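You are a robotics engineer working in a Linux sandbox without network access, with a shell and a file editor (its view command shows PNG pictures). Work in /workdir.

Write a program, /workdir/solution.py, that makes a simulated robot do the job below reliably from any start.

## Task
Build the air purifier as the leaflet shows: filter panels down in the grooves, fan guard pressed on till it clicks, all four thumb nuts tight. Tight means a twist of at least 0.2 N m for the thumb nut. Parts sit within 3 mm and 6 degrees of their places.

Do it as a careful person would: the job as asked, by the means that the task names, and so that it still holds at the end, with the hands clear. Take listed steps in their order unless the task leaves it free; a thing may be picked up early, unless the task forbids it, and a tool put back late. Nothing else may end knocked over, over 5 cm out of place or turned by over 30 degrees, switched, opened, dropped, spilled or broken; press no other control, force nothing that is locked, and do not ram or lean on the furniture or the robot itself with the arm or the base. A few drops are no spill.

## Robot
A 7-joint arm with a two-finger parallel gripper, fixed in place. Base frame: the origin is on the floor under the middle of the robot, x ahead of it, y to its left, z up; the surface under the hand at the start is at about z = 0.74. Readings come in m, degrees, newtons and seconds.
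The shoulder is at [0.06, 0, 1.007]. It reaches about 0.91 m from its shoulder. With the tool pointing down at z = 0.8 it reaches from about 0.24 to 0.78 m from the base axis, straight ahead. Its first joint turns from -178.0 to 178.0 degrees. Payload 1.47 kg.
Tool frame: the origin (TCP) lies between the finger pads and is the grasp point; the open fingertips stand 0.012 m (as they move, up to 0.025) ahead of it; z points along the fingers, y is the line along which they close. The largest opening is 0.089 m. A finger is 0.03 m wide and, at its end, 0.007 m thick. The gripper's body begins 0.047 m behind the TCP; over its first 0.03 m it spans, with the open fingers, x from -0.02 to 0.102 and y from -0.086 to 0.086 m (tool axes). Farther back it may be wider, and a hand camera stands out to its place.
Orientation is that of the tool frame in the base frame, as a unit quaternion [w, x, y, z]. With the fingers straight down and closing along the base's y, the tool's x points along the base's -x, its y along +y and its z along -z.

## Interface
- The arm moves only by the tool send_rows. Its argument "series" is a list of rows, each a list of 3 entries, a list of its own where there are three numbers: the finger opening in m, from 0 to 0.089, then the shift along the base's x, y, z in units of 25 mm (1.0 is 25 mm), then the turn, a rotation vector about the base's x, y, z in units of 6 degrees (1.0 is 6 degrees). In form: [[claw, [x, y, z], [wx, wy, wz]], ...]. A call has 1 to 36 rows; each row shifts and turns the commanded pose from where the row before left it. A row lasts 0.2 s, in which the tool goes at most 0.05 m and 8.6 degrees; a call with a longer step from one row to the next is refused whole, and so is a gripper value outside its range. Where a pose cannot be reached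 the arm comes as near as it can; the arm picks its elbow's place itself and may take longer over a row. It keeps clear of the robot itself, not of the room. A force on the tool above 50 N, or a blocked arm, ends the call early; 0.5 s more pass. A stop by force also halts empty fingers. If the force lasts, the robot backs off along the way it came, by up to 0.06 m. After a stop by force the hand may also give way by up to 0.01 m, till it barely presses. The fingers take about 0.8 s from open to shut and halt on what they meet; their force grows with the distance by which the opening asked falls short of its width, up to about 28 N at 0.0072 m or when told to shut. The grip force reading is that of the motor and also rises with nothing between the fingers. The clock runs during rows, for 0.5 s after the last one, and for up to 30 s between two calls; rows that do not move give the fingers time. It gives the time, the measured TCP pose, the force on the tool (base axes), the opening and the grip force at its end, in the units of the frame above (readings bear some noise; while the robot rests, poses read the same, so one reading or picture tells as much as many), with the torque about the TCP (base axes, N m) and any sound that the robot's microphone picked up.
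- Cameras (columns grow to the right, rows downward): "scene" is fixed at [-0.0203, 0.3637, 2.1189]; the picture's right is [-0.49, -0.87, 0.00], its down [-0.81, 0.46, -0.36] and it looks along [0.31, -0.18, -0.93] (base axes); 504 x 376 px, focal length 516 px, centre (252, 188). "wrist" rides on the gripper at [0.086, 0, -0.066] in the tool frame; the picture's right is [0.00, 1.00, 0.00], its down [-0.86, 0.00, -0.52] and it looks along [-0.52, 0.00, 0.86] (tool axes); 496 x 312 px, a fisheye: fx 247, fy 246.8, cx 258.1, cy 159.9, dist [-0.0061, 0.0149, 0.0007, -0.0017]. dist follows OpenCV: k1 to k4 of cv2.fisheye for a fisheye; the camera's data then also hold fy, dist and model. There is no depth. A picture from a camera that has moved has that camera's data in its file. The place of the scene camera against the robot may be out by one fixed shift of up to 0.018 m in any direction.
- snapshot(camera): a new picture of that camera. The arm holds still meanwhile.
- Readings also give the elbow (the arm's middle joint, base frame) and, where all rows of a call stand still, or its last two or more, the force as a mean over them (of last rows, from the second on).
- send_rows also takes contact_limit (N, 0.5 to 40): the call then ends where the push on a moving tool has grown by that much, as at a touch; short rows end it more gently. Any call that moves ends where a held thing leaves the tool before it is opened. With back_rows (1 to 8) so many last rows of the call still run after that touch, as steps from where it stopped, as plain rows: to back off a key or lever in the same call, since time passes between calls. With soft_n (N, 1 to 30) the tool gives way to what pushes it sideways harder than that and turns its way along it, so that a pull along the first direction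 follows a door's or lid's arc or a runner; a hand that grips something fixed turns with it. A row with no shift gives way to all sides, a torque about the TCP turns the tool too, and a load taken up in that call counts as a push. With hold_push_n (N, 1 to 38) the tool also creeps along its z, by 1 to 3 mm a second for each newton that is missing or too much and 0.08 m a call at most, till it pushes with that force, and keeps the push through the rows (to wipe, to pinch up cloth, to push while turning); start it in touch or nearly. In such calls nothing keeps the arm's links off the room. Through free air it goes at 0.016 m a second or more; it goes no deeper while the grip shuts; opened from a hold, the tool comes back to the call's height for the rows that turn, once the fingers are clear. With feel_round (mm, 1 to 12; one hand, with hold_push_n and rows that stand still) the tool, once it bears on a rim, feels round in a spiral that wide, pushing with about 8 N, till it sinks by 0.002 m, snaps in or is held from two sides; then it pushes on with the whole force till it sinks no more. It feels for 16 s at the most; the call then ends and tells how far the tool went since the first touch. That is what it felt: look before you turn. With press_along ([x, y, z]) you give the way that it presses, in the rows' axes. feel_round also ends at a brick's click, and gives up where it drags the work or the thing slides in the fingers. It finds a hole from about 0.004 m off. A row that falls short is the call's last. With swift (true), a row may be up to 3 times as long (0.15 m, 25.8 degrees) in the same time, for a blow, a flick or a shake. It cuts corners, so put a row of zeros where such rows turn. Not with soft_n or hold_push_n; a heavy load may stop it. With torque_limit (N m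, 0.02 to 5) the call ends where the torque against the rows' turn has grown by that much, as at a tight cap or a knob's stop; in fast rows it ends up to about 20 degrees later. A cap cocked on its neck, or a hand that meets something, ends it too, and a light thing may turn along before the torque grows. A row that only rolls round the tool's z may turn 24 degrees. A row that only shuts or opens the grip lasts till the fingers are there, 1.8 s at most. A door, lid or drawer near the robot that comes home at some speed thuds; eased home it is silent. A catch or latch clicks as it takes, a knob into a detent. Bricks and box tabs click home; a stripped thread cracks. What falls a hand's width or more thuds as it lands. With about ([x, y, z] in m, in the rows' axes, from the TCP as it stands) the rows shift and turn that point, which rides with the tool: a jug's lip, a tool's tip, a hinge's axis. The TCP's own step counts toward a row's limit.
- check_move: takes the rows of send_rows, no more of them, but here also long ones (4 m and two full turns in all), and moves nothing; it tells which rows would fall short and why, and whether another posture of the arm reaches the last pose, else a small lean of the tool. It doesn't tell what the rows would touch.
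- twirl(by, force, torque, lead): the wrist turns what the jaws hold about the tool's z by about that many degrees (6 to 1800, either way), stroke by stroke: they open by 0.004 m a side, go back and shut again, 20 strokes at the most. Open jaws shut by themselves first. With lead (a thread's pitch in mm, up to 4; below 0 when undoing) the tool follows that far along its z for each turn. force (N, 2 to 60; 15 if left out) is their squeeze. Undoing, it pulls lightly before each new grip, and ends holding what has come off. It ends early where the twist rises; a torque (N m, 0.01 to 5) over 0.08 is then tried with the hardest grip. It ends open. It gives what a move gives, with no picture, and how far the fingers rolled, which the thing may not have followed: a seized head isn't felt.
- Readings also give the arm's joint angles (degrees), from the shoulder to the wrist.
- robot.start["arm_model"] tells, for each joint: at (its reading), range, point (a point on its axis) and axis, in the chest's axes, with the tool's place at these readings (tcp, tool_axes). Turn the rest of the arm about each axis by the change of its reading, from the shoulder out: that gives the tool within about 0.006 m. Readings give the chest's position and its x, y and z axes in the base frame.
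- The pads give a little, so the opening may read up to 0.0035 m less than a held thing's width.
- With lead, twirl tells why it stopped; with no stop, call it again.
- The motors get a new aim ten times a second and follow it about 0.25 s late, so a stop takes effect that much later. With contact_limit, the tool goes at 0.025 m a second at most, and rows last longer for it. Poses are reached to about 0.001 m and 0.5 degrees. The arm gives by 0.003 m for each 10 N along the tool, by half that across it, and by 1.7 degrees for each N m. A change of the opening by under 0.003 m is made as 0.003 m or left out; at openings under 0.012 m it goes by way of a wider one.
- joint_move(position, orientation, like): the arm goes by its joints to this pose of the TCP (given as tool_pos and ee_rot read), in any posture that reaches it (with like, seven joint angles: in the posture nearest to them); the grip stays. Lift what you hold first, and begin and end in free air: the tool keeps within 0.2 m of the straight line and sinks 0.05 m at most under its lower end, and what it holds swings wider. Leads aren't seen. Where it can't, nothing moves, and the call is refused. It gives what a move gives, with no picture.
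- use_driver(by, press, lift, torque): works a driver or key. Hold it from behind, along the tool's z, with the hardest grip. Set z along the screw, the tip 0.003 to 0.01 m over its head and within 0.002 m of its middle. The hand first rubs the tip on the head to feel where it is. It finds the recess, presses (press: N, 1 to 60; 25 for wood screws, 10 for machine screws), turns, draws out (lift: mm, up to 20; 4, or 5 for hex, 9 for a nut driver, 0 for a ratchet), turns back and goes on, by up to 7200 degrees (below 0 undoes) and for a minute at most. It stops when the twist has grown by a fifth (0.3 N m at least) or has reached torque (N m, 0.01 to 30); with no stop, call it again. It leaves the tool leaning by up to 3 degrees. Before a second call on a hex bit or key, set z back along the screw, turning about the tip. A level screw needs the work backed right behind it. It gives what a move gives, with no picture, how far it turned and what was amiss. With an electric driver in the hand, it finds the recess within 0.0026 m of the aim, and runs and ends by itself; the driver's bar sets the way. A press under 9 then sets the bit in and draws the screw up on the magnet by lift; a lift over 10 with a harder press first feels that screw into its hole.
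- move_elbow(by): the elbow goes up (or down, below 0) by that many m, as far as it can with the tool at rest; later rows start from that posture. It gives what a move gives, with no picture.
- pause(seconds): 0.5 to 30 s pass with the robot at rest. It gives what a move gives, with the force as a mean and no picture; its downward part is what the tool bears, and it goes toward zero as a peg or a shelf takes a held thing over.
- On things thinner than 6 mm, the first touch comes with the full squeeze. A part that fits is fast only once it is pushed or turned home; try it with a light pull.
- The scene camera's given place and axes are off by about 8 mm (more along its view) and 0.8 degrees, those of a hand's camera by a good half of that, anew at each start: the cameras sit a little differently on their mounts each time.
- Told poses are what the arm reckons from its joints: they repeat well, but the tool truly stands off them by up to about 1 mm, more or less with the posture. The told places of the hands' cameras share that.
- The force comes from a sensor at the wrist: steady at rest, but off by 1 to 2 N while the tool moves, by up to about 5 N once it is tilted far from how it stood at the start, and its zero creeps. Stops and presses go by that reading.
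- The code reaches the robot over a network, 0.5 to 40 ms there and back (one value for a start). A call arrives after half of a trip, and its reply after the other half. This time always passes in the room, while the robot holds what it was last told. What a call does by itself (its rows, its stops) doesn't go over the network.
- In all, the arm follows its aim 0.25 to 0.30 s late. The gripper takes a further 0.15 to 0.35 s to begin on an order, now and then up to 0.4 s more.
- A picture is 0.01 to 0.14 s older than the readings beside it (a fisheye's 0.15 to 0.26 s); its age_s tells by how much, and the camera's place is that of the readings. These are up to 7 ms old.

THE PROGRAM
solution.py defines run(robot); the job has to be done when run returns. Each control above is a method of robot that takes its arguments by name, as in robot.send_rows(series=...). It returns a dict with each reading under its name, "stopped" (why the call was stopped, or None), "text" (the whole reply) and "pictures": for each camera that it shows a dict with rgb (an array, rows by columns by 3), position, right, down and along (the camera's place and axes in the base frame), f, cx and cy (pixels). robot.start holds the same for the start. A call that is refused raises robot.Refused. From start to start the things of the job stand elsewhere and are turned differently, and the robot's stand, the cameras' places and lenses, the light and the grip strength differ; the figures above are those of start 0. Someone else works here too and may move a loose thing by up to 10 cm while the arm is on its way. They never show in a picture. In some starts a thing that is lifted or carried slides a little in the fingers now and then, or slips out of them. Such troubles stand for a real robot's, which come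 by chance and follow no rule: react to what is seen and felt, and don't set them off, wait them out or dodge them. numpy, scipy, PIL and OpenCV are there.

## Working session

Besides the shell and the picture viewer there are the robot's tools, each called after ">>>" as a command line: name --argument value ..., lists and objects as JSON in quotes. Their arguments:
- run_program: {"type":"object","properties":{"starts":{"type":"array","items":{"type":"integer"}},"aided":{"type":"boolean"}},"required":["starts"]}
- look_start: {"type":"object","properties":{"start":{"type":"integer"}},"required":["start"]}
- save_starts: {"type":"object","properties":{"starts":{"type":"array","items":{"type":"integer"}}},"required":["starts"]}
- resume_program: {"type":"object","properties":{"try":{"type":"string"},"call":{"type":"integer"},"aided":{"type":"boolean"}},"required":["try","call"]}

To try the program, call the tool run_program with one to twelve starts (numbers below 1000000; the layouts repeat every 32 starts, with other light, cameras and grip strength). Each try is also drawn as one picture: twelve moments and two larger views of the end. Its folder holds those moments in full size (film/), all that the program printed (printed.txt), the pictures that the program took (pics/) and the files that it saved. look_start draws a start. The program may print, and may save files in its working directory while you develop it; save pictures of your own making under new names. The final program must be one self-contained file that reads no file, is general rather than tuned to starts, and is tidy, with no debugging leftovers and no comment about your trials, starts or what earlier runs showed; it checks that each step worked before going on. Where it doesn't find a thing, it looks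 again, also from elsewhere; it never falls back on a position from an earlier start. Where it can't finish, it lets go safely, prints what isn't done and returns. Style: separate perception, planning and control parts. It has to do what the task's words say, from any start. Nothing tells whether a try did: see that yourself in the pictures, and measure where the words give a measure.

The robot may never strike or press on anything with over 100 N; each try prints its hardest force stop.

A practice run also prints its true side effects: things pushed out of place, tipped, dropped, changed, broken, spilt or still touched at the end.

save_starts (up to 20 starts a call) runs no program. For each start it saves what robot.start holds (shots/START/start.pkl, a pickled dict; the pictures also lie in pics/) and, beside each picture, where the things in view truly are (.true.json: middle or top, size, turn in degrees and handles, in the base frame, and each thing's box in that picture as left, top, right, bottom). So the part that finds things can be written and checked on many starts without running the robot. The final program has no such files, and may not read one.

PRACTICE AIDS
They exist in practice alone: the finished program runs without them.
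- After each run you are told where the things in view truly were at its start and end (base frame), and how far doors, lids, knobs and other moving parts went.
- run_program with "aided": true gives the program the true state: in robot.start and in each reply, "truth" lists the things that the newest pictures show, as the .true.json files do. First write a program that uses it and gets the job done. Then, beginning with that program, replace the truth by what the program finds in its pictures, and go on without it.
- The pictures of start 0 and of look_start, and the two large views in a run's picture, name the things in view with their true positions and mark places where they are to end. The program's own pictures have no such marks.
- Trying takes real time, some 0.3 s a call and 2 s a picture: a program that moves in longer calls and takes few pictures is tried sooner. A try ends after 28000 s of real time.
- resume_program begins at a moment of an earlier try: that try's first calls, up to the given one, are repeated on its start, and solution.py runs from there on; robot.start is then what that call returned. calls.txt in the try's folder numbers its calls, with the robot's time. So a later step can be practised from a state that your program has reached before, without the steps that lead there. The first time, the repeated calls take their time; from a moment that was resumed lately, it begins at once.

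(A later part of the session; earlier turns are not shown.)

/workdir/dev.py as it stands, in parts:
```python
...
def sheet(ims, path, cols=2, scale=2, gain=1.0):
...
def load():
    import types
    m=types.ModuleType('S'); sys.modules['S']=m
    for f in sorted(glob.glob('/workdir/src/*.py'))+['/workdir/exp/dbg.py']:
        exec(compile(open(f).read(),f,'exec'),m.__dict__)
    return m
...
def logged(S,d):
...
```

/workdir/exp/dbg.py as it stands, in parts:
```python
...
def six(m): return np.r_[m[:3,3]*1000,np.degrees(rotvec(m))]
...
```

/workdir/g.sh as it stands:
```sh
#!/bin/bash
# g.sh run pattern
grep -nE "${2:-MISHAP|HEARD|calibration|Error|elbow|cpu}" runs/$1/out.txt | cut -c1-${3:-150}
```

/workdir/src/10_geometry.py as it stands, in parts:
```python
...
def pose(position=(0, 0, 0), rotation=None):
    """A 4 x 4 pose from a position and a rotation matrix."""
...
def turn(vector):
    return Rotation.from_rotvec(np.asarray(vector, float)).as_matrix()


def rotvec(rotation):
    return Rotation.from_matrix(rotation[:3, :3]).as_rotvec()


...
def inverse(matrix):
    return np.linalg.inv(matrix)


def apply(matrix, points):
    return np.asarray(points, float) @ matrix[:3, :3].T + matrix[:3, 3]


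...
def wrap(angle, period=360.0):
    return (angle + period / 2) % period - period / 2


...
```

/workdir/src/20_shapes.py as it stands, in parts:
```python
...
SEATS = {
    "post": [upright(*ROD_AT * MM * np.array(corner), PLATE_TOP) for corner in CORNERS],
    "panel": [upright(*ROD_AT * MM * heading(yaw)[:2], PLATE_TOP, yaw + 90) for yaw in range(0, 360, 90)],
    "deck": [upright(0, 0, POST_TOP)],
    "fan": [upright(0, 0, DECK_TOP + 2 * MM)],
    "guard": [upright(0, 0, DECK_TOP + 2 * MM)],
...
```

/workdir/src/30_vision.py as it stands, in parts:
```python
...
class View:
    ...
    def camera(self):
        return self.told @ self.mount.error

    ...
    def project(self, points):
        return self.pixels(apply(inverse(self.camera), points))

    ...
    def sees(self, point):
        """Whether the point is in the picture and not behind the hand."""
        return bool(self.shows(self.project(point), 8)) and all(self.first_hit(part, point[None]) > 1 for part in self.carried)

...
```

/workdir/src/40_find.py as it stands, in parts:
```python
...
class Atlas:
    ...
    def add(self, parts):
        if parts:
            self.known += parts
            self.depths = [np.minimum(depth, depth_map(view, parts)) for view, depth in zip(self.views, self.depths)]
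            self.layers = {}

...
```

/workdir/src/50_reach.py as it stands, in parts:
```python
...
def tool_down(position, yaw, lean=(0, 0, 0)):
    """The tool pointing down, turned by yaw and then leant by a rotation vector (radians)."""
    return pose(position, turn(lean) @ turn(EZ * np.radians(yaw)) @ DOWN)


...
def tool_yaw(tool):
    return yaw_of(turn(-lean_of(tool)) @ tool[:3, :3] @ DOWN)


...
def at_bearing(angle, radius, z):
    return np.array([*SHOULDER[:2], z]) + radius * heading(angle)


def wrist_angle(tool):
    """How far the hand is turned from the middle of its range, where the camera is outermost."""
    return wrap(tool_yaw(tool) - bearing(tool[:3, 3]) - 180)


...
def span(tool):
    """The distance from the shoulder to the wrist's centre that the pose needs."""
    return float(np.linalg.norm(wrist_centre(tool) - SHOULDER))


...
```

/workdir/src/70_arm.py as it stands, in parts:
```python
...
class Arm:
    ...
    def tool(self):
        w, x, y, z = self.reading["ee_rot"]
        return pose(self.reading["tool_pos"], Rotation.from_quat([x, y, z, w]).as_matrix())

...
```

```bash
cd /workdir
for s in 0 2 3 4 5 6 7 8 10 11 12 13; do echo "== $s: $(grep -c slide runs/017_start$s/out.txt) slides, $(grep -c 'put down' runs/017_start$s/out.txt) putdowns; $(grep -E 'calibration' runs/017_start$s/out.txt | cut -c12-60)"; ./g.sh 017_start$s "MISHAP|thud|Error|elbow" | head -20; done
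```

```text
== 0: 7 slides, 0 putdowns;  0.95 [-0.8 -3.4 18.8 -0.0 0.7 0.1] vs truth -0.1
== 2: 620 slides, 10 putdowns;  0.96 [4.4 1.2 5.2 -0.1 0.6 -0.5] vs truth 0.2 0.
27: elbow [14.8 217.1 1205.9] 0.18
282:MISHAP the fan is not where it was
285: elbow [97.1 226.0 1197.0] 0.18
355: elbow [317.1 32.0 1154.1] -0.16
360: elbow [317.1 32.0 1154.1] -0.16
508:MISHAP the nut did not go in
509: elbow [324.2 -91.1 1110.1] -0.21
514: elbow [231.1 -18.0 1250.0] -0.16
519: elbow [10.0 217.9 1202.9] 0.20
540: elbow [313.0 33.1 1161.0] -0.16
545: elbow [315.0 33.1 1157.1] -0.16
693:MISHAP the nut did not go in
694: elbow [323.9 -92.8 1109.0] -0.21
699: elbow [234.1 -19.0 1248.0] -0.16
704: elbow [9.2 196.9 1223.9] 0.19
725: elbow [315.9 32.0 1156.0] -0.17
730: elbow [313.0 33.0 1160.1] -0.16
854:MISHAP the nut did not go in
855: elbow [340.1 -49.0 1096.9] -0.18
860: elbow [248.8 -18.0 1235.9] -0.18
== 3: 7 slides, 0 putdowns;  0.95 [0.7 4.2 0.1 -0.6 -0.2 0.2] vs truth -0.8 -
29: elbow [38.0 -187.0 1238.0] -0.18
== 4: 8 slides, 1 putdowns;  0.94 [0.2 -1.5 3.4 0.2 0.5 -0.2] vs truth 0.2 -0
21: elbow [76.9 -166.9 1252.9] -0.17
25: elbow [76.0 -162.0 1256.1] -0.16
169: elbow [16.1 -177.8 1242.0] -0.17
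== 5: 4 slides, 0 putdowns;  0.97 [2.2 2.4 -0.1 0.0 0.5 -0.0] vs truth 0.1 -0
== 6: 85 slides, 2 putdowns;  0.96 [1.8 -1.3 3.2 -0.1 -0.2 -0.0] vs truth 0.5 
386:MISHAP the nut has slipped out of the fingers
621:MISHAP the nut did not go in
667:MISHAP the nut does not sit in its place
715: elbow [196.7 -196.9 1183.0] 0.16
746:MISHAP no nut was found
783:MISHAP no nut was found
821:MISHAP no nut was found
842:MISHAP no nut was found
851: elbow [157.9 -143.9 1248.9] -0.17
857: elbow [-46.0 -131.1 1252.0] -0.17
884:MISHAP no nut can be reached
940:MISHAP no nut was found
967:MISHAP no nut was found
969: elbow [262.0 27.8 1224.0] 0.20
1003:MISHAP the nut is not where it was
1071:MISHAP no nut was found
1077: elbow [287.0 -100.0 1172.1] 0.17
1096:MISHAP no nut was found
1099: elbow [-106.9 -115.8 1225.0] -0.20
1131:MISHAP no nut was found
== 7: 5 slides, 1 putdowns;  0.96 [2.5 -2.6 -3.7 -0.0 -0.2 0.1] vs truth -0.6
== 8: 24 slides, 2 putdowns;  0.94 [0.4 -4.9 -4.2 -0.1 0.5 -0.2] vs truth 0.3 
270:MISHAP the guard is not where it was
350:MISHAP the nut has slipped out of the fingers
== 10: 8 slides, 1 putdowns;  0.95 [5.0 2.7 -0.7 -0.1 -0.5 0.3] vs truth -0.3 
20: elbow [1.0 182.0 1235.0] 0.16
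121: elbow [260.1 -132.0 1184.0] -0.20
130:MISHAP the post is not where it was
== 11: 3 slides, 1 putdowns;  0.97 [-1.1 -4.6 -1.1 -0.3 0.4 -0.2] vs truth 0.1
== 12: 13 slides, 0 putdowns;  0.93 [0.7 -2.1 -3.4 0.4 0.4 0.7] vs truth -0.5 -
9: elbow [205.9 -156.0 1213.7] 0.18
31: elbow [135.1 -180.9 1231.0] -0.20
== 13: 7 slides, 0 putdowns;  0.93 [5.3 0.5 -3.4 0.2 0.3 0.1] vs truth -0.9 -0
```

```bash
cd /workdir; sed -n '350,400p' runs/017_start2/out.txt | cut -c1-150; ./g.sh 017_start2 "MISHAP|STEP nut|^nut" | tail -32 | cut -c1-90
```

```text
  confirm nut 0.90 78 [0.3 -1.2 -0.0 -0.0 -0.0 -0.0] vs truth -0.1 -0.5 -0.0 yaw 0.0 tilt 0.0/0
 down #310 t571 z28.2 off[0.3 -0.5 -0.1] F[-0.2 -0.2 0.6] w41.8  
  confirm nut 0.76 79 [-0.2 -0.1 -0.0 -0.0 -0.0 -0.0] vs truth -0.3 -0.6 -0.0 yaw 0.0 tilt 0.0/0
 shut #312 t573 z28.3 off[0.3 -0.5 -0.0] F[-0.4 -0.3 0.7] w26.7  
  hold [0.5 0.0 -0.1 -0.0 0.2 0.0] vs truth -0.3 -1.0 -0.0 yaw 0.0 tilt 0.2/0
 elbow [317.1 32.0 1154.1] -0.16
   now [317.1 32.0 1154.1] [-0.2 0.0 -0.1 0.0 0.0 0.0]
 go #315 t583 z220.3 off[-0.2 0.0 -0.1] F[-0.3 -0.2 0.4] w26.7  
  held 1 0.85 54 [-0.0 -0.0 -0.1 0.0 -0.0 -0.0] vs truth -0.0 -0.4 -0.1 yaw 0.0 tilt 0.2/0
  assembly 0.90 161 0.18 [0.0 -0.2 -0.4 -0.0 0.0 -0.0] vs truth 0.4 0.5 -0.8 yaw 0.1 tilt 0.0/0
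 elbow [317.1 32.0 1154.1] -0.16
   now [317.1 32.0 1154.1] [0.1 0.0 0.0 0.0 0.0 0.0]
 go #318 t585 z220.2 off[0.1 0.0 0.0] F[-0.4 -0.2 0.2] w26.7  
  held 1 0.81 54 [-0.0 -0.0 -0.1 0.0 -0.0 -0.0] vs truth 0.1 -0.5 -0.3 yaw 0.0 tilt 0.6/1
 lowered #322 t593 z151.8 off[0.7 -0.2 -0.8] F[-0.3 -0.2 0.5] w26.7  
  held 5 0.75 62 [-0.0 -0.0 -0.1 0.0 -0.0 -0.0] vs truth -0.6 -0.7 -0.4 yaw 0.0 tilt 0.7/1
 height -4.67
  sideways [-0.1 -0.2] #326 t600 z152.1 off[-0.4 0.3 -0.5] F[-0.5 -0.1 0.2] w26.7  
  slide [-0.0 0.3 0.1] #328 t602 z151.2 off[0.2 -0.1 -0.2] F[-0.4 -0.1 0.3] w26.7  
 lowered #329 t603 z152.1 off[-0.0 0.0 -0.6] F[-0.5 -0.3 0.3] w26.7  
  slide [0.1 0.3 0.2] #331 t605 z151.2 off[0.5 -0.1 -0.3] F[-0.3 -0.1 0.4] w26.7  
 lowered #332 t606 z152.2 off[0.3 -0.4 -0.5] F[-0.5 -0.1 0.1] w26.7  
  slide [0.0 0.2 -0.0] #334 t608 z151.0 off[-0.2 -0.1 -0.4] F[-0.4 -0.2 0.2] w26.7  
 lowered #335 t609 z152.4 off[-0.2 -0.1 -0.3] F[-0.1 -0.3 -0.1] w26.7  
  slide [0.2 0.2 -0.1] #337 t612 z151.1 off[0.2 -0.3 -0.2] F[-0.2 -0.2 0.1] w26.7  
 lowered #338 t612 z152.2 off[-0.0 -0.2 -0.5] F[0.1 -0.1 0.1] w26.7  
  held 1 0.80 61 [-0.0 -0.0 -0.1 0.0 -0.0 -0.0] vs truth 0.1 -1.1 -0.3 yaw 0.0 tilt 0.2/0
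 height -4.45
  sideways [-0.1 -0.1] #342 t618 z152.1 off[-0.2 0.2 -0.6] F[-0.2 -0.2 0.2] w26.7  
  slide [0.0 0.3 0.2] #344 t621 z151.0 off[0.1 0.4 -0.5] F[-0.4 -0.1 0.4] w26.7  
 lowered #345 t622 z152.2 off[0.1 0.2 -0.5] F[-0.4 -0.1 0.2] w26.7  
  slide [0.0 0.3 0.1] #347 t624 z151.3 off[-0.2 -0.3 -0.2] F[-0.4 -0.1 0.3] w26.7  
 lowered #348 t625 z152.4 off[0.1 -0.3 -0.3] F[-0.3 0.0 0.2] w26.7  
  slide [0.2 0.2 0.1] #350 t627 z151.2 off[0.5 -0.1 -0.3] F[-0.2 -0.1 0.3] w26.7  
 lowered #351 t628 z152.4 off[0.3 -0.2 -0.3] F[-0.3 0.0 0.3] w26.7  
  slide [0.1 0.3 0.4] #353 t631 z151.4 off[-0.1 0.4 -0.1] F[-0.3 -0.1 0.6] w26.7  
 lowered #354 t631 z152.2 off[-0.2 0.5 -0.5] F[-0.3 -0.2 0.1] w26.7  
  slide [0.1 0.3 0.1] #356 t634 z151.1 off[-0.1 0.2 -0.3] F[-0.3 -0.1 0.3] w26.7  
 lowered #357 t635 z152.2 off[-0.2 0.3 -0.5] F[-0.2 -0.1 0.0] w26.7  
  slide [0.2 0.3 0.3] #359 t637 z151.1 off[-0.5 0.4 -0.3] F[-0.2 -0.1 0.5] w26.7  
 lowered #360 t638 z152.2 off[-0.4 0.5 -0.5] F[-0.3 -0.1 0.0] w26.7  
  slide [0.1 0.3 0.2] #362 t640 z151.2 off[-0.0 0.4 -0.2] F[-0.3 -0.1 0.4] w26.7  
 lowered #363 t641 z152.3 off[-0.0 0.5 -0.4] F[-0.2 -0.1 0.3] w26.7  
  slide [0.0 0.4 0.1] #365 t643 z151.2 off[-0.3 0.1 -0.3] F[-0.4 0.0 0.3] w26.7  
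 lowered #366 t644 z152.2 off[-0.3 0.2 -0.5] F[-0.4 -0.1 0.5] w26.7  
  held 1 0.84 62 [-0.0 -0.0 -0.0 0.0 -0.0 -0.0] vs truth -0.2 -0.3 -0.2 yaw 0.0 tilt 0.2/0
 height -4.47
  sideways [-0.2 -0.2] #370 t650 z152.1 off[-0.2 0.3 -0.6] F[-0.3 0.1 0.3] w26.7  
  slide [0.1 0.4 0.2] #372 t653 z151.3 off[-0.0 -0.2 -0.2] F[-0.3 0.0 0.4] w26.7  
 lowered #373 t654 z152.2 off[-0.4 -0.2 -0.5] F[-0.2 0.0 0.0] w26.7  
  slide [0.3 0.4 0.1] #375 t657 z151.2 off[0.1 0.1 -0.2] F[-0.1 0.0 0.3] w26.7  
878:STEP nut 996
879:nut 6.00 [574.7 302.0 740.0] tilt 0.00 lean [-0.0 -0.0 0.0]
1039:MISHAP the nut did not go in
1063:STEP nut 1242
1064:nut 6.00 [577.1 300.4 740.0] tilt 0.00 lean [-0.0 -0.0 0.0]
1345:MISHAP the nut did not go in
1369:STEP nut 1666
1370:nut 6.00 [577.1 300.1 740.0] tilt 0.00 lean [-0.0 -0.0 0.0]
1530:MISHAP the nut did not go in
1554:STEP nut 1912
1555:nut 6.00 [575.9 301.3 740.0] tilt 0.00 lean [-0.0 -0.0 0.0]
1715:MISHAP the nut did not go in
1739:STEP nut 2158
1740:nut 6.00 [575.6 301.2 740.0] tilt 0.00 lean [-0.0 -0.0 0.0]
1901:MISHAP the nut did not go in
1925:STEP nut 2405
1926:nut 6.00 [575.8 300.1 740.0] tilt 0.00 lean [-0.0 -0.0 0.0]
2086:MISHAP the nut did not go in
2108:STEP nut 2650
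2109:nut 6.00 [575.3 301.9 740.0] tilt 0.00 lean [-0.0 -0.0 0.0]
2136:STEP nut 2683
2142:STEP nut 2691
2143:nut 6.00 [637.3 44.4 740.0] tilt 0.00 lean [-0.0 -0.0 0.0]
2169:STEP nut 2722
2175:STEP nut 2730
2176:nut 8.00 [490.1 525.5 740.0] tilt 0.00 lean [-0.0 -0.0 0.0]
2204:STEP nut 2760
2210:STEP nut 2768
2211:nut 9.85 [801.8 242.7 740.0] tilt 0.00 lean [5.2 -19.3 0.0]
2221:STEP nut 2780
2222:nut 6.00 [625.0 200.0 740.0] tilt 0.00 lean [0.0 -0.0 0.0]
2246:STEP nut 2807
```

```bash
cd /workdir; sed -n '312,323p' runs/017_start2/calls.txt | cut -c1-420; python - <<'E'
import dev,numpy as np
S=dev.load(); V=dev.logged(S,'017_start2')
for k in V:
    if 305<k<325 or 2660<k<2680: print(k,S.six(V[k].tool)[:3].round(),round(S.tool_yaw(V[k].tool)),round(S.wrist_angle(V[k].tool)),round(S.span(V[k].tool),3))
v=V[319]; b=[p for p in v.parts if p.kind=='base'][0]; print([(b.pose@s)[:3,3].round(3) for s in S.SEATS['nut']])
E
```

```text
312 573.7 s send_rows
313 581.5 s send_rows
314 583.0 s send_rows
315 583.9 s move_elbow
316 583.9 s snapshot
317 584.8 s send_rows
318 585.6 s move_elbow
319 586.3 s send_rows
320 586.4 s snapshot
321 587.1 s send_rows
322 593.9 s send_rows
323 593.9 s snapshot
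308 [592.   0. 795.] -180 0 0.459
311 [593.  -1. 768.] -180 0 0.459
316 [477. 423. 960.] -133 2 0.556
320 [474. 425. 959.] -133 1 0.553
323 [469. 430. 892.] -132 2 0.532
2661 [423. 483. 914.] -125 2 0.55
2664 [424. 483. 902.] -125 2 0.548
2677 [423. 481. 898.] -125 3 0.545Traceback (most recent call last):
  File "<stdin>", line 5, in <module>
KeyError: 319
```

```bash
cd /workdir; python - <<'E'
import pickle,glob
s=pickle.load(open(sorted(glob.glob('shots/*/start.pkl'))[0],'rb'))
m=s['arm_model']; print(m if not isinstance(m,dict) else {k:v for k,v in m.items()})
E
ls runs/017_start2 runs/017_start2/pics | head -20; sed -n '276,292p;340,349p' runs/017_start2/out.txt | cut -c1-150
```

```text
{'at': [52.72, -36.16, -18.76, 141.26, -11.4, 73.77, -139.38], 'range': [[-175.0, 175.0], [-116.0, 118.0], [-175.0, 175.0], [-3.0, 181.0], [-175.0, 175.0], [-95.0, 178.0], [-175.0, 175.0]], 'point': [[0.06, 0.0, 0.0], [0.06, 0.0, 0.0], [-0.0447, -0.1376, 0.2365], [-0.007, -0.1159, 0.2659], [0.2687, 0.1004, 0.2429], [0.2687, 0.1004, 0.2429], [0.3264, 0.1499, 0.1458]], 'axis': [[0.0, 0.0, 1.0], [-0.7957, 0.6057, 0.0], [-0.3574, -0.4695, 0.8073], [-0.5962, 0.7801, 0.1898], [0.7287, 0.625, -0.2801], [-0.651, 0.759, 0.0], [-0.0005, -0.0004, -1.0]], 'slides': [False, False, False, False, False, False, False], 'tcp': [0.3263, 0.1498, -0.004], 'tool_axes': [[-1.0, -0.0001, 0.0005], [-0.0001, 1.0, -0.0004], [-0.0005, -0.0004, -1.0]]}
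runs/017_start2:
calls.txt
ck.pkl
film
film.png
log.pkl
out.txt
pics
printed.txt
solution.py

runs/017_start2/pics:
000_scene.json
000_scene.png
000_wrist.json
000_wrist.png
002_wrist.json
002_wrist.png
005_wrist.json
005_wrist.png
  sits deck 0.90 191 [0.0 -0.0 0.0 0.0 0.0 -0.0] vs truth 0.4 1.2 0.3 yaw 0.3 tilt 0.0/0
STEP deck 248
STEP fan 248
fan 2.00 [471.8 210.9 740.0] tilt 0.00 lean [0.0 0.0 -0.0]
 go #250 t468 z71.8 off[-0.3 0.1 -0.4] F[-0.4 -0.2 0.6] w47.7  
  confirm fan 0.02 107 [4.5 1.0 -0.0 0.0 -0.0 0.0] vs truth -69.7 -27.1 0.7 yaw 0.0 tilt 0.0/0
MISHAP the fan is not where it was
 go #252 t474 z289.6 off[-0.4 -0.1 -0.2] F[-0.4 -0.3 0.5] w47.7  
 go #255 t479 z289.7 off[0.1 0.2 -0.2] F[-0.2 -0.3 0.6] w88.7  
 elbow [97.1 226.0 1197.0] 0.18
   now [117.2 100.1 1280.8] [-0.3 0.4 0.1 0.0 0.1 -0.1]
 go #258 t487 z290.1 off[-0.3 0.4 0.1] F[-0.3 -0.3 0.6] w88.7  
 go #260 t490 z290.4 off[-0.1 0.3 0.2] F[-0.5 -0.4 0.6] w88.7  
  assembly 0.84 647 0.17 [-0.2 0.3 0.0 -0.0 -0.0 -0.1] vs truth 0.2 1.5 -0.4 yaw 0.2 tilt 0.0/0
  assembly 0.84 660 0.16 [-0.2 0.3 0.0 -0.0 -0.0 1.1] vs truth 0.2 1.5 -0.4 yaw 0.1 tilt 0.0/0
  assembly 0.34 98 1.56 [-3.1 25.9 0.0 -0.0 0.0 17.9] vs truth 153.3 279.0 -0.4 yaw -31.1 tilt 0.0/0
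  assembly 0.12 153 1.75 [4.5 -7.2 -0.0 -0.0 0.0 11.9] vs truth 232.9 164.9 -0.4 yaw -19.1 tilt 0.0/0
 press #300 t553 z202.4 off[0.7 -0.1 5.9] F[-2.2 -4.6 12.1] w0.0  
 press #301 t555 z202.3 off[0.9 0.7 8.8] F[-0.8 -4.6 17.1] w0.0  
 press #302 t556 z202.2 off[1.0 1.4 11.7] F[-1.9 -4.4 22.1] w0.0  
HEARD snap 303
 press #303 t557 z201.3 off[1.4 2.1 13.8] F[-0.9 -5.4 26.1] w0.0  snap
  assembly 0.92 220 0.14 [0.5 -0.1 -0.3 -0.0 0.0 -0.0] vs truth 0.4 0.8 -0.7 yaw 0.1 tilt 0.0/0
  sits guard 0.83 87 [0.2 0.2 0.2 0.0 0.0 -0.0] vs truth 0.6 0.9 -0.8 yaw 0.0 tilt 0.0/0
STEP nut 305
nut 6.00 [592.6 -0.3 740.0] tilt 0.00 lean [0.0 0.0 -0.0]
 go #307 t569 z55.0 off[-0.1 0.0 -0.0] F[-0.1 -0.1 0.4] w41.8  
```

```bash
cd /workdir; cat > kin.py <<'E'
import pickle,glob,numpy as np,dev
from scipy.optimize import least_squares
S=dev.load()
M=pickle.load(open(sorted(glob.glob('shots/*/start.pkl'))[0],'rb'))['arm_model']
AT=np.array(M['at']);P=np.array(M['point']);A=np.array(M['axis']);LO,HI=np.array(M['range']).T
T0=S.pose(M['tcp'],np.array(M['tool_axes']).T); CH=S.pose((0,0,1.0069))
def fk(q):
    T=np.eye(4); el=None
    for i in range(7):
        if i==3: el=S.apply(CH@T,P[3])
        T=T@S.pose(P[i],S.turn(A[i]*np.radians(q[i]-AT[i])))@S.pose(-P[i])
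    return CH@T@T0,el
def ik(tool,elbow,q0):
    def r(q):
        T,e=fk(q); return np.r_[T[:3,3]-tool[:3,3],S.rotvec(T@S.inverse(tool))*0.3,(e-elbow)*0.3]
    s=least_squares(r,q0); return s.x,np.abs(s.fun).max()
if __name__=='__main__':
    V=dev.logged(S,'017_start2'); rng=np.random.default_rng(0); seen=set()
    for _ in range(30):
        q,e=ik(V[316].tool,np.array([.3171,.032,1.154]),rng.uniform(LO,HI))
        k=tuple(np.round(S.wrap(q)).astype(int))
        if e<0.004 and k not in seen: seen.add(k); print(*k,round(e,4))
E
python kin.py; grep -n "elbow" -A1 runs/017_start2/out.txt | head -12 | cut -c1-100
```

```text
175 -59 -92 81 -59 92 30 0.0001
-4 59 88 81 -59 92 30 0.0001
-161 -62 78 -39 117 105 11 0.0001
27: elbow [14.8 217.1 1205.9] 0.18
28-   now [80.0 119.0 1279.1] [-0.3 0.3 0.3 -0.0 -0.1 -0.2]
--
285: elbow [97.1 226.0 1197.0] 0.18
286-   now [117.2 100.1 1280.8] [-0.3 0.4 0.1 0.0 0.1 -0.1]
--
355: elbow [317.1 32.0 1154.1] -0.16
356-   now [317.1 32.0 1154.1] [-0.2 0.0 -0.1 0.0 0.0 0.0]
--
360: elbow [317.1 32.0 1154.1] -0.16
361-   now [317.1 32.0 1154.1] [0.1 0.0 0.0 0.0 0.0 0.0]
--
```

```bash
cd /workdir; python - <<'E'
import pickle,glob,numpy as np,kin
S=kin.S
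for f in sorted(glob.glob('shots/*/start.pkl')):
    s=pickle.load(open(f,'rb')); print(f.split('/')[1],s['chest position'],s['arm_model']['point'][0],s['tool_pos'],np.round(s['joint angles']).astype(int))
t=S.tool_down(S.at_bearing(30,0.478,1.08),30+180+40)
print(kin.ik(t,np.array([0.06+0.0525*np.cos(np.radians(30)),0.0525*0.5,1.3]),[30,0,0,80,0,80,-40]))
E
sed -n '380,392p;612,624p;655,700p' runs/017_start6/out.txt | cut -c1-150
```

```text
0 [0.0, 0.0001, 1.0069] [0.06, 0.0, 0.0] [0.3262, 0.1497, 1.0029] [  53  -36  -19  141  -11   74 -139]
1 [-0.0, 0.0, 1.0069] [0.06, 0.0, 0.0] [0.4493, -0.1658, 1.0427] [-49 -12  23 116   5  75 153]
10 [-0.0001, -0.0001, 1.0069] [0.06, 0.0, 0.0] [0.4117, 0.2114, 1.0229] [  55  -14  -21  121   -5   72 -144]
11 [-0.0, -0.0, 1.007] [0.06, 0.0, 0.0] [0.4385, -0.305, 1.019] [-35   2  -4 107   0  72 141]
12 [-0.0001, 0.0, 1.0068] [0.06, 0.0, 0.0] [0.4205, 0.0215, 1.0294] [  79  -49  -53  126  -37   88 -142]
13 [-0.0001, -0.0001, 1.0072] [0.06, 0.0, 0.0] [0.2798, 0.4434, 1.084] [  63    3    0   94    0   83 -116]
14 [-0.0002, -0.0, 1.0071] [0.06, 0.0, 0.0] [0.4708, -0.2504, 1.0027] [-26   1  -6 110   0  69 149]
15 [-0.0, 0.0001, 1.0071] [0.06, 0.0, 0.0] [0.4312, 0.2882, 1.0039] [  37   -1    0  112    0   69 -142]
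2 [-0.0, 0.0, 1.0069] [0.06, 0.0, 0.0] [0.4529, 0.1105, 1.0542] [  92  -34  -59  115  -29   85 -139]
3 [-0.0001, 0.0002, 1.0071] [0.06, 0.0, 0.0] [0.4504, 0.2051, 1.0144] [  40   -7  -12  117   -2   70 -151]
4 [-0.0003, -0.0, 1.0071] [0.06, 0.0, 0.0] [0.4302, -0.0317, 1.0729] [  75  -47  -53  118  -36   94 -150]
5 [0.0002, -0.0001, 1.007] [0.06, 0.0, 0.0] [0.4369, 0.307, 1.0163] [  36    2    3  107    0   72 -141]
6 [0.0001, 0.0001, 1.007] [0.06, 0.0, 0.0] [0.1705, 0.4305, 0.9989] [  73   -6    2  118    0   68 -105]
7 [-0.0, -0.0, 1.0069] [0.06, 0.0, 0.0] [0.2236, 0.2912, 1.0512] [  61  -28    0  130    0   79 -119]
8 [-0.0001, 0.0002, 1.0069] [0.06, 0.0, 0.0] [0.1708, 0.3127, 1.0871] [  68  -28    2  124    1   84 -110]
9 [-0.0002, -0.0001, 1.0069] [0.06, 0.0, 0.0] [0.3747, 0.2713, 1.0775] [  44  -12   -3  112   -1   80 -139]
(array([ 2.90634988e+01, -1.13611437e-01,  9.28642396e-01,  9.84849136e+01,
        3.64315077e-04,  8.16397520e+01, -4.00029676e+01]), np.float64(0.00016414843577313985))
  confirm nut 0.81 67 [0.1 -0.4 0.0 -0.0 -0.0 0.0] vs truth -0.1 -0.0 0.0 yaw 0.0 tilt 0.0/0
 down #375 t1158 z32.2 off[-0.2 -0.1 -0.3] F[0.3 -0.1 -0.6] w42.6  
  confirm nut 0.87 69 [-0.0 -0.0 0.0 -0.0 0.0 0.0] vs truth -0.1 -0.0 0.0 yaw 0.0 tilt 0.0/0
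 shut #377 t1159 z31.9 off[-0.3 -0.1 -0.6] F[0.2 -0.3 -0.3] w25.8  
  hold [-0.2 -0.1 -0.6 -0.2 0.4 -0.0] vs truth -0.1 -0.0 -1.0 yaw 0.0 tilt 0.1/0
 go #378 t1164 z57.0 off[0.0 0.0 0.0] F[0.3 -0.3 -0.4] w0.0 stopped in row 16: the held thing left the tool 
MISHAP the nut has slipped out of the fingers
 go #379 t1170 z290.4 off[0.0 0.0 0.0] F[0.5 0.1 -0.1] w0.0  
 go #382 t1175 z289.5 off[-0.1 -0.3 -0.2] F[0.5 0.3 -0.2] w88.9  
 go #384 t1181 z289.7 off[0.2 -0.0 -0.2] F[0.6 0.3 -0.1] w88.9  
 go #386 t1184 z290.3 off[-0.2 -0.4 0.2] F[0.6 0.1 -0.0] w88.9  
    nut 0.76 0.60 [627.1 262.7 740.0]
    nut 0.29 0.33 [274.3 563.0 740.0]
  slide [0.1 -0.3 -0.0] #660 t1555 z152.2 off[0.8 -0.6 0.2] F[0.4 -0.1 -0.3] w26.2  
 lowered #661 t1555 z153.2 off[0.9 -0.5 0.1] F[0.1 0.3 -0.1] w26.2  
  slide [-0.5 -2.2 0.3] #663 t1560 z152.0 off[-0.1 -0.6 0.1] F[-0.1 -2.0 0.1] w26.2  
 lowered #664 t1560 z152.6 off[-0.0 -0.8 -0.5] F[-1.7 -2.4 0.2] w26.2  
  slide [-0.5 -0.0 0.1] #666 t1565 z152.4 off[0.3 -0.3 0.4] F[-0.1 0.1 -0.2] w26.2  
 lowered #667 t1565 z153.3 off[0.3 -0.1 0.2] F[0.0 0.1 -0.3] w26.2  
  slide [0.1 -0.7 0.3] #669 t1569 z151.9 off[0.1 -1.8 0.1] F[0.5 -0.5 0.1] w26.2 stopped in row 14: touch 
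 lowered #670 t1570 z152.9 off[-0.1 -1.8 -0.2] F[0.2 -0.6 0.3] w26.2  
  slide [-0.0 0.1 0.6] #672 t1575 z151.9 off[0.3 -1.3 -0.2] F[0.3 0.3 0.3] w26.2  
MISHAP the nut did not go in
 go #674 t1582 z53.2 off[-0.5 -0.8 -0.3] F[0.6 0.3 -0.3] w26.2  
  held 5 0.41 56 [0.0 0.0 0.0 -0.0 0.0 -0.0] vs truth 4.4 3.7 -3.3 yaw 0.0 tilt 0.3/42
 put down #677 t1586 z28.1 off[0.8 -0.3 0.0] F[0.7 0.2 0.2] w26.2 stopped in row 9: touch 
   gave way [0.4 -0.7 3.1]
  held 5 0.48 57 [-0.0 0.0 -2.9 0.0 -0.0 -0.0] vs truth -0.7 -0.2 -5.8 yaw 0.0 tilt 0.2/42
 height 2.88
  sideways [-2.1 1.9] #712 t1649 z162.5 off[-0.9 0.6 1.0] F[-1.7 1.1 3.5] w26.2  
  assembly 0.68 225 0.15 [-0.1 0.3 -0.4 -0.0 -0.0 0.0] vs truth 0.5 0.6 -0.8 yaw -0.3 tilt 0.0/0
  sits nut 0.13 54 [0.7 -0.2 -4.0 -0.0 0.0 -0.0] vs truth -16.3 -22.1 1.1 yaw 0.0 tilt 0.0/180
 go #716 t1657 z289.9 off[0.1 0.1 -0.1] F[0.5 -0.0 0.5] w42.6  
 go #719 t1662 z289.7 off[0.3 -0.2 -0.2] F[0.6 -0.1 -0.1] w88.9  
 go #721 t1668 z290.5 off[-0.3 0.3 0.3] F[0.8 -0.1 -0.4] w88.9  
 go #723 t1671 z289.8 off[-0.1 -0.0 -0.1] F[0.4 0.2 0.1] w88.9  
  assembly 0.72 1335 0.09 [-0.1 -0.1 -0.3 -0.0 0.0 0.4] vs truth 0.3 0.5 -0.7 yaw 0.2 tilt 0.0/0
  sits nut 0.17 202 [-1.3 1.6 -0.8 -0.0 -0.0 0.0] vs truth -17.7 -20.3 4.4 yaw 0.0 tilt 0.0/180
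MISHAP the nut does not sit in its place
 go #725 t1673 z289.8 off[-0.2 0.3 -0.1] F[0.4 0.2 0.2] w88.9  
 go #727 t1676 z289.6 off[0.0 0.3 -0.3] F[0.4 0.3 -0.2] w88.9  
 go #729 t1682 z290.0 off[-0.1 -0.1 0.0] F[0.4 -0.4 -0.2] w88.9  
 go #731 t1685 z289.9 off[0.2 -0.3 -0.1] F[0.2 -0.3 -0.0] w88.9  
  assembly 0.84 1163 0.08 [0.2 -0.2 -0.0 -0.0 0.0 -0.1] vs truth 0.6 0.3 -0.4 yaw 0.1 tilt 0.0/0
  assembly 0.84 1179 0.08 [3.2 -0.2 -0.0 -0.0 0.0 -0.9] vs truth 0.6 0.3 -0.4 yaw 0.1 tilt 0.0/0
  assembly 0.12 354 0.98 [-11.1 -3.8 -0.0 -0.0 0.0 15.8] vs truth -229.8 143.7 -0.4 yaw -37.2 tilt 0.0/0
  assembly 0.09 209 1.18 [-4.9 16.5 -0.0 -0.0 -0.0 -11.0] vs truth -214.6 212.0 -0.4 yaw -16.0 tilt 0.0/0
  assembly 0.54 39 4.27 [-6.0 23.7 -0.0 0.0 0.0 -4.7] vs truth -293.7 306.2 -0.4 yaw -9.7 tilt 0.0/0
  assembly 0.15 362 0.60 [0.5 2.3 0.0 -0.0 -0.0 3.2] vs truth -275.1 -24.2 -0.4 yaw -7.8 tilt 0.0/0
    nut 0.31 0.34 [232.2 524.4 740.0]
    nut 0.29 0.33 [201.8 489.4 740.0]
    nut 0.27 0.20 [207.1 568.8 740.0]
    nut 0.26 0.28 [178.4 509.3 740.0]
    nut 0.25 0.29 [50.0 367.6 740.0]
    nut 0.20 0.25 [270.7 578.6 740.0]
    nut 0.18 0.13 [357.0 62.0 740.0]
    nut 0.18 0.12 [216.5 211.5 740.0]
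    nut 0.18 0.09 [236.2 187.1 740.0]
    nut 0.17 0.31 [4.4 426.0 740.0]
    nut 0.16 0.14 [150.3 268.2 740.0]
    nut 0.15 0.14 [125.2 292.9 740.0]
    nut 0.15 0.16 [295.2 125.6 740.0]
    nut 0.15 0.27 [162.3 444.4 740.0]
    nut 0.15 0.14 [261.7 157.8 740.0]
    nut 0.11 0.19 [38.8 378.7 740.0]
    nut 0.10 0.10 [306.9 32.9 740.0]
    nut 0.10 0.16 [448.1 -28.6 740.0]
    nut 0.09 0.07 [323.9 -47.9 740.0]
    nut 0.09 0.15 [480.3 -61.3 740.0]
    nut 0.09 0.00 [432.6 -88.9 740.0]
    nut 0.08 0.00 [381.6 -22.9 740.0]
    nut 0.08 0.00 [348.6 7.1 740.0]
```

```bash
cd /workdir; grep -n "confirm nut.*/42\|confirm nut.*/180" runs/017_start6/out.txt | cut -c1-130 | head -12; python - <<'E'
import dev,numpy as np,cv2
S=dev.load(); V=dev.logged(S,'017_start6'); ims=[]
for tilt in (42,180):
    L=[]
    for c,v in V.items():
        for t in v.truth:
            if t['name']=='thumb nut' and abs(t['tilt']-tilt)<3 and v.sees(np.array(t['centre'])): L.append((np.linalg.norm(v.camera[:3,3]-t['centre']),c,t))
    L.sort(key=lambda x:x[0]); print(len(L),L[0][2])
    for d,c,t in L[:3]+[x for x in L if 0.16<x[0]][:2]+[x for x in L if x[0]>0.33][:1]:
        v=V[c]; p=v.project(np.array(t['centre'])); r=int(0.035/d*247)
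        im=cv2.getRectSubPix(v.rgb.astype(np.uint8),(2*r,2*r),tuple(p.astype(float))); ims.append(cv2.resize(im,(200,200),interpolation=cv2.INTER_CUBIC)); print(c,round(d,2),end='; ')
dev.sheet(ims,'tmp.png',cols=6,scale=1,gain=1.5)
E
```

```text
419:  confirm nut 0.51 71 [1.4 1.0 0.0 -0.0 0.0 -0.0] vs truth 3.5 1.7 -3.0 yaw 0.0 tilt 0.0/42
421:  confirm nut 0.44 73 [1.8 1.2 0.0 0.0 0.0 -0.0] vs truth 5.3 2.9 -3.0 yaw 0.0 tilt 0.0/42
635:  confirm nut 0.64 121 [-1.7 -4.4 0.0 0.0 -0.0 -0.0] vs truth 1.3 0.6 -3.0 yaw 0.0 tilt 0.0/42
639:  confirm nut 0.49 65 [-1.4 0.0 0.0 -0.0 0.0 -0.0] vs truth -0.1 0.7 -3.0 yaw 0.0 tilt 0.0/42
641:  confirm nut 0.42 71 [-1.0 -0.8 0.0 0.0 -0.0 -0.0] vs truth -1.0 -0.2 -3.0 yaw 0.0 tilt 0.0/42
11 {'name': 'thumb nut', 'centre': [0.372, 0.195, 0.751], 'size': [0.027, 0.027, 0.016], 'yaw': -116.0, 'tilt': 42, 'foot_top_z': [0.733, 0.768]}
694 0.12; 393 0.12; 691 0.14; 688 0.34; 383 0.35; 688 0.34; 59 {'name': 'thumb nut', 'centre': [0.305, 0.272, 0.871], 'size': [0.027, 0.027, 0.016], 'yaw': 27.0, 'tilt': 180, 'foot_top_z': [0.863, 0.879]}
715 0.14; 720 0.23; 730 0.23; 720 0.23; 730 0.23; 839 0.33; 
```

View /workdir/tmp.png

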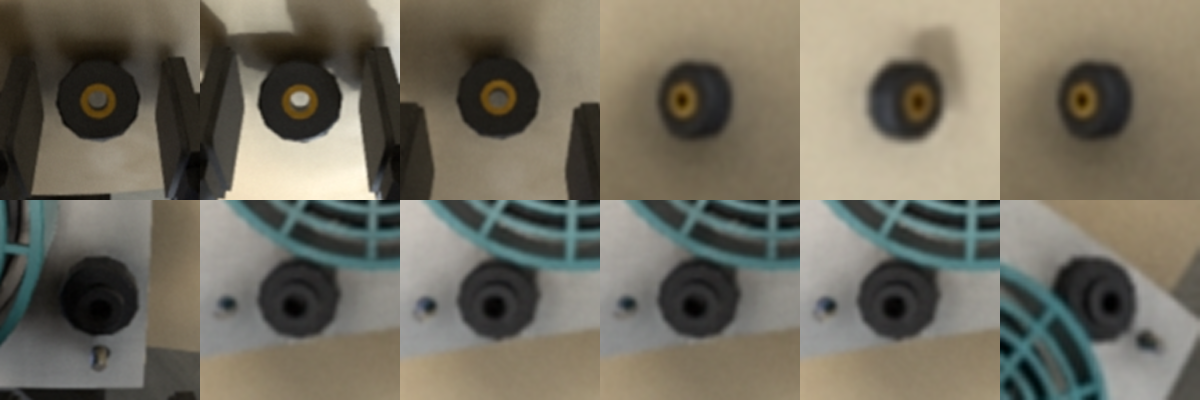

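```bash
cd /workdir; python - <<'E'
import glob,re,collections,numpy as np
D=collections.defaultdict(list)
for f in glob.glob('runs/01[67]_start*/out.txt'):
    kind=None
    for l in open(f):
        if l.startswith('STEP'): kind=l.split()[1]
        m=re.match(r'  (confirm|sits|held) (\w+) ([\d.]+) (\d+) .*vs truth (\S+) (\S+) (\S+) yaw (\S+) tilt (\S+)/(\d+)',l)
        if m and int(m[10])<4 and max(abs(float(m[i])) for i in (5,6,7))<3 and int(m[4])>=20:
            D[m[1],kind if m[1]=='held' else m[2]].append(float(m[3]))
for k in sorted(D): print(k,len(D[k]),np.round(sorted(D[k])[:6],2),np.median(D[k]))
E
sed -n '346,375p' runs/017_start8/out.txt | cut -c1-140 | grep -v "go #"
```

```text
('confirm', 'deck') 31 [0.61 0.63 0.75 0.8  0.85 0.85] 0.88
('confirm', 'fan') 30 [0.83 0.85 0.85 0.86 0.87 0.88] 0.935
('confirm', 'guard') 33 [0.39 0.59 0.67 0.69 0.7  0.71] 0.78
('confirm', 'nut') 197 [0.55 0.57 0.58 0.6  0.6  0.61] 0.79
('confirm', 'panel') 116 [0.72 0.76 0.77 0.81 0.82 0.84] 0.985
('confirm', 'post') 119 [0.58 0.6  0.65 0.66 0.66 0.67] 0.84
('held', 'deck') 53 [0.75 0.75 0.79 0.8  0.81 0.81] 0.86
('held', 'fan') 42 [0.67 0.68 0.69 0.69 0.71 0.71] 0.75
('held', 'guard') 42 [0.74 0.74 0.75 0.75 0.76 0.76] 0.84
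('held', 'nut') 325 [0.63 0.65 0.65 0.67 0.68 0.68] 0.8
('held', 'panel') 167 [0.79 0.8  0.81 0.81 0.82 0.83] 0.97
('held', 'post') 181 [0.49 0.51 0.52 0.53 0.53 0.55] 0.84
('sits', 'deck') 14 [0.74 0.81 0.84 0.85 0.86 0.86] 0.88
('sits', 'fan') 14 [0.65 0.67 0.68 0.7  0.7  0.73] 0.73
('sits', 'guard') 28 [0.74 0.75 0.77 0.78 0.78 0.79] 0.875
('sits', 'nut') 109 [0.64 0.68 0.7  0.7  0.7  0.71] 0.85
('sits', 'panel') 42 [0.69 0.72 0.76 0.76 0.76 0.8 ] 0.92
('sits', 'post') 56 [0.63 0.68 0.68 0.69 0.69 0.71] 0.805
  confirm nut 0.78 78 [-0.5 -0.3 -0.0 0.0 -0.0 -0.0] vs truth -0.9 -0.1 -0.0 yaw 0.0 tilt 0.0/0
 shut #336 t776 z28.6 off[-0.3 0.1 0.3] F[0.6 0.0 0.1] w26.9  
  hold [0.3 0.1 0.2 -0.0 0.1 0.0] vs truth -1.0 0.2 -0.0 yaw 0.0 tilt 0.0/0
MISHAP the nut has slipped out of the fingers
  assembly 0.80 778 0.14 [-0.7 0.4 0.0 0.0 0.0 -0.0] vs truth -1.2 0.1 -0.4 yaw -0.1 tilt 0.0/0
  assembly 0.80 820 0.13 [2.3 3.4 0.0 0.0 0.0 -1.1] vs truth -1.1 0.1 -0.4 yaw -0.1 tilt 0.0/0
  assembly 0.15 197 1.15 [4.3 -11.2 0.0 -0.0 0.0 1.1] vs truth 108.8 219.4 -0.4 yaw -27.9 tilt 0.0/0
  assembly 0.09 162 5.67 [5.8 -30.4 0.0 -0.0 0.0 26.4] vs truth -189.6 59.2 -0.4 yaw -44.6 tilt 0.0/0
  assembly 0.22 250 0.92 [-1.1 -1.0 0.0 -0.0 0.0 10.1] vs truth -10.6 202.7 -0.4 yaw -6.9 tilt 0.0/0
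  assembly 0.08 759 0.52 [0.6 -3.7 -0.0 -0.0 -0.0 1.8] vs truth 132.1 -49.0 -0.4 yaw 26.8 tilt 0.0/0
  confirm nut 0.00 0 [0.0 0.0 0.0 -0.0 0.0 -0.0] vs truth 0.7 1.3 -0.0 yaw 0.0 tilt 0.0/0
  confirm nut 0.89 148 [0.2 -0.8 -0.0 0.0 0.0 0.0] vs truth -1.0 1.4 -0.0 yaw 0.0 tilt 0.0/0
    nut 0.48 0.94 [485.0 369.5 740.0]
STEP nut 346
nut 6.00 [485.0 369.5 740.0] tilt 0.00 lean [0.0 0.0 -0.0]
  confirm nut 0.85 78 [-0.9 -0.6 0.0 0.0 -0.0 0.0] vs truth -0.9 -0.2 -0.0 yaw 0.0 tilt 0.0/0
 down #351 t816 z27.9 off[0.5 -0.2 -0.4] F[0.4 0.1 0.0] w42.4  
  confirm nut 0.85 78 [0.0 -0.7 0.0 0.0 -0.0 -0.0] vs truth -0.8 -0.9 -0.0 yaw 0.0 tilt 0.0/0
 shut #353 t818 z28.4 off[0.4 -0.2 0.1] F[0.5 0.0 -0.1] w26.4  
  hold [0.4 0.4 0.0 -0.1 0.1 0.0] vs truth -0.9 -0.8 -0.0 yaw 0.0 tilt 0.0/0
  held 1 0.81 62 [-0.1 0.0 0.1 0.0 -0.0 -0.0] vs truth -0.4 -0.8 0.2 yaw 0.0 tilt 0.3/0
  assembly 0.99 148 0.12 [0.5 0.2 0.7 -0.0 -0.0 0.1] vs truth -0.6 0.3 0.3 yaw 0.0 tilt 0.0/0
  held 5 0.78 56 [-0.0 0.0 -0.0 0.0 -0.0 -0.0] vs truth -0.7 -0.6 -0.1 yaw 0.0 tilt 0.2/0
```

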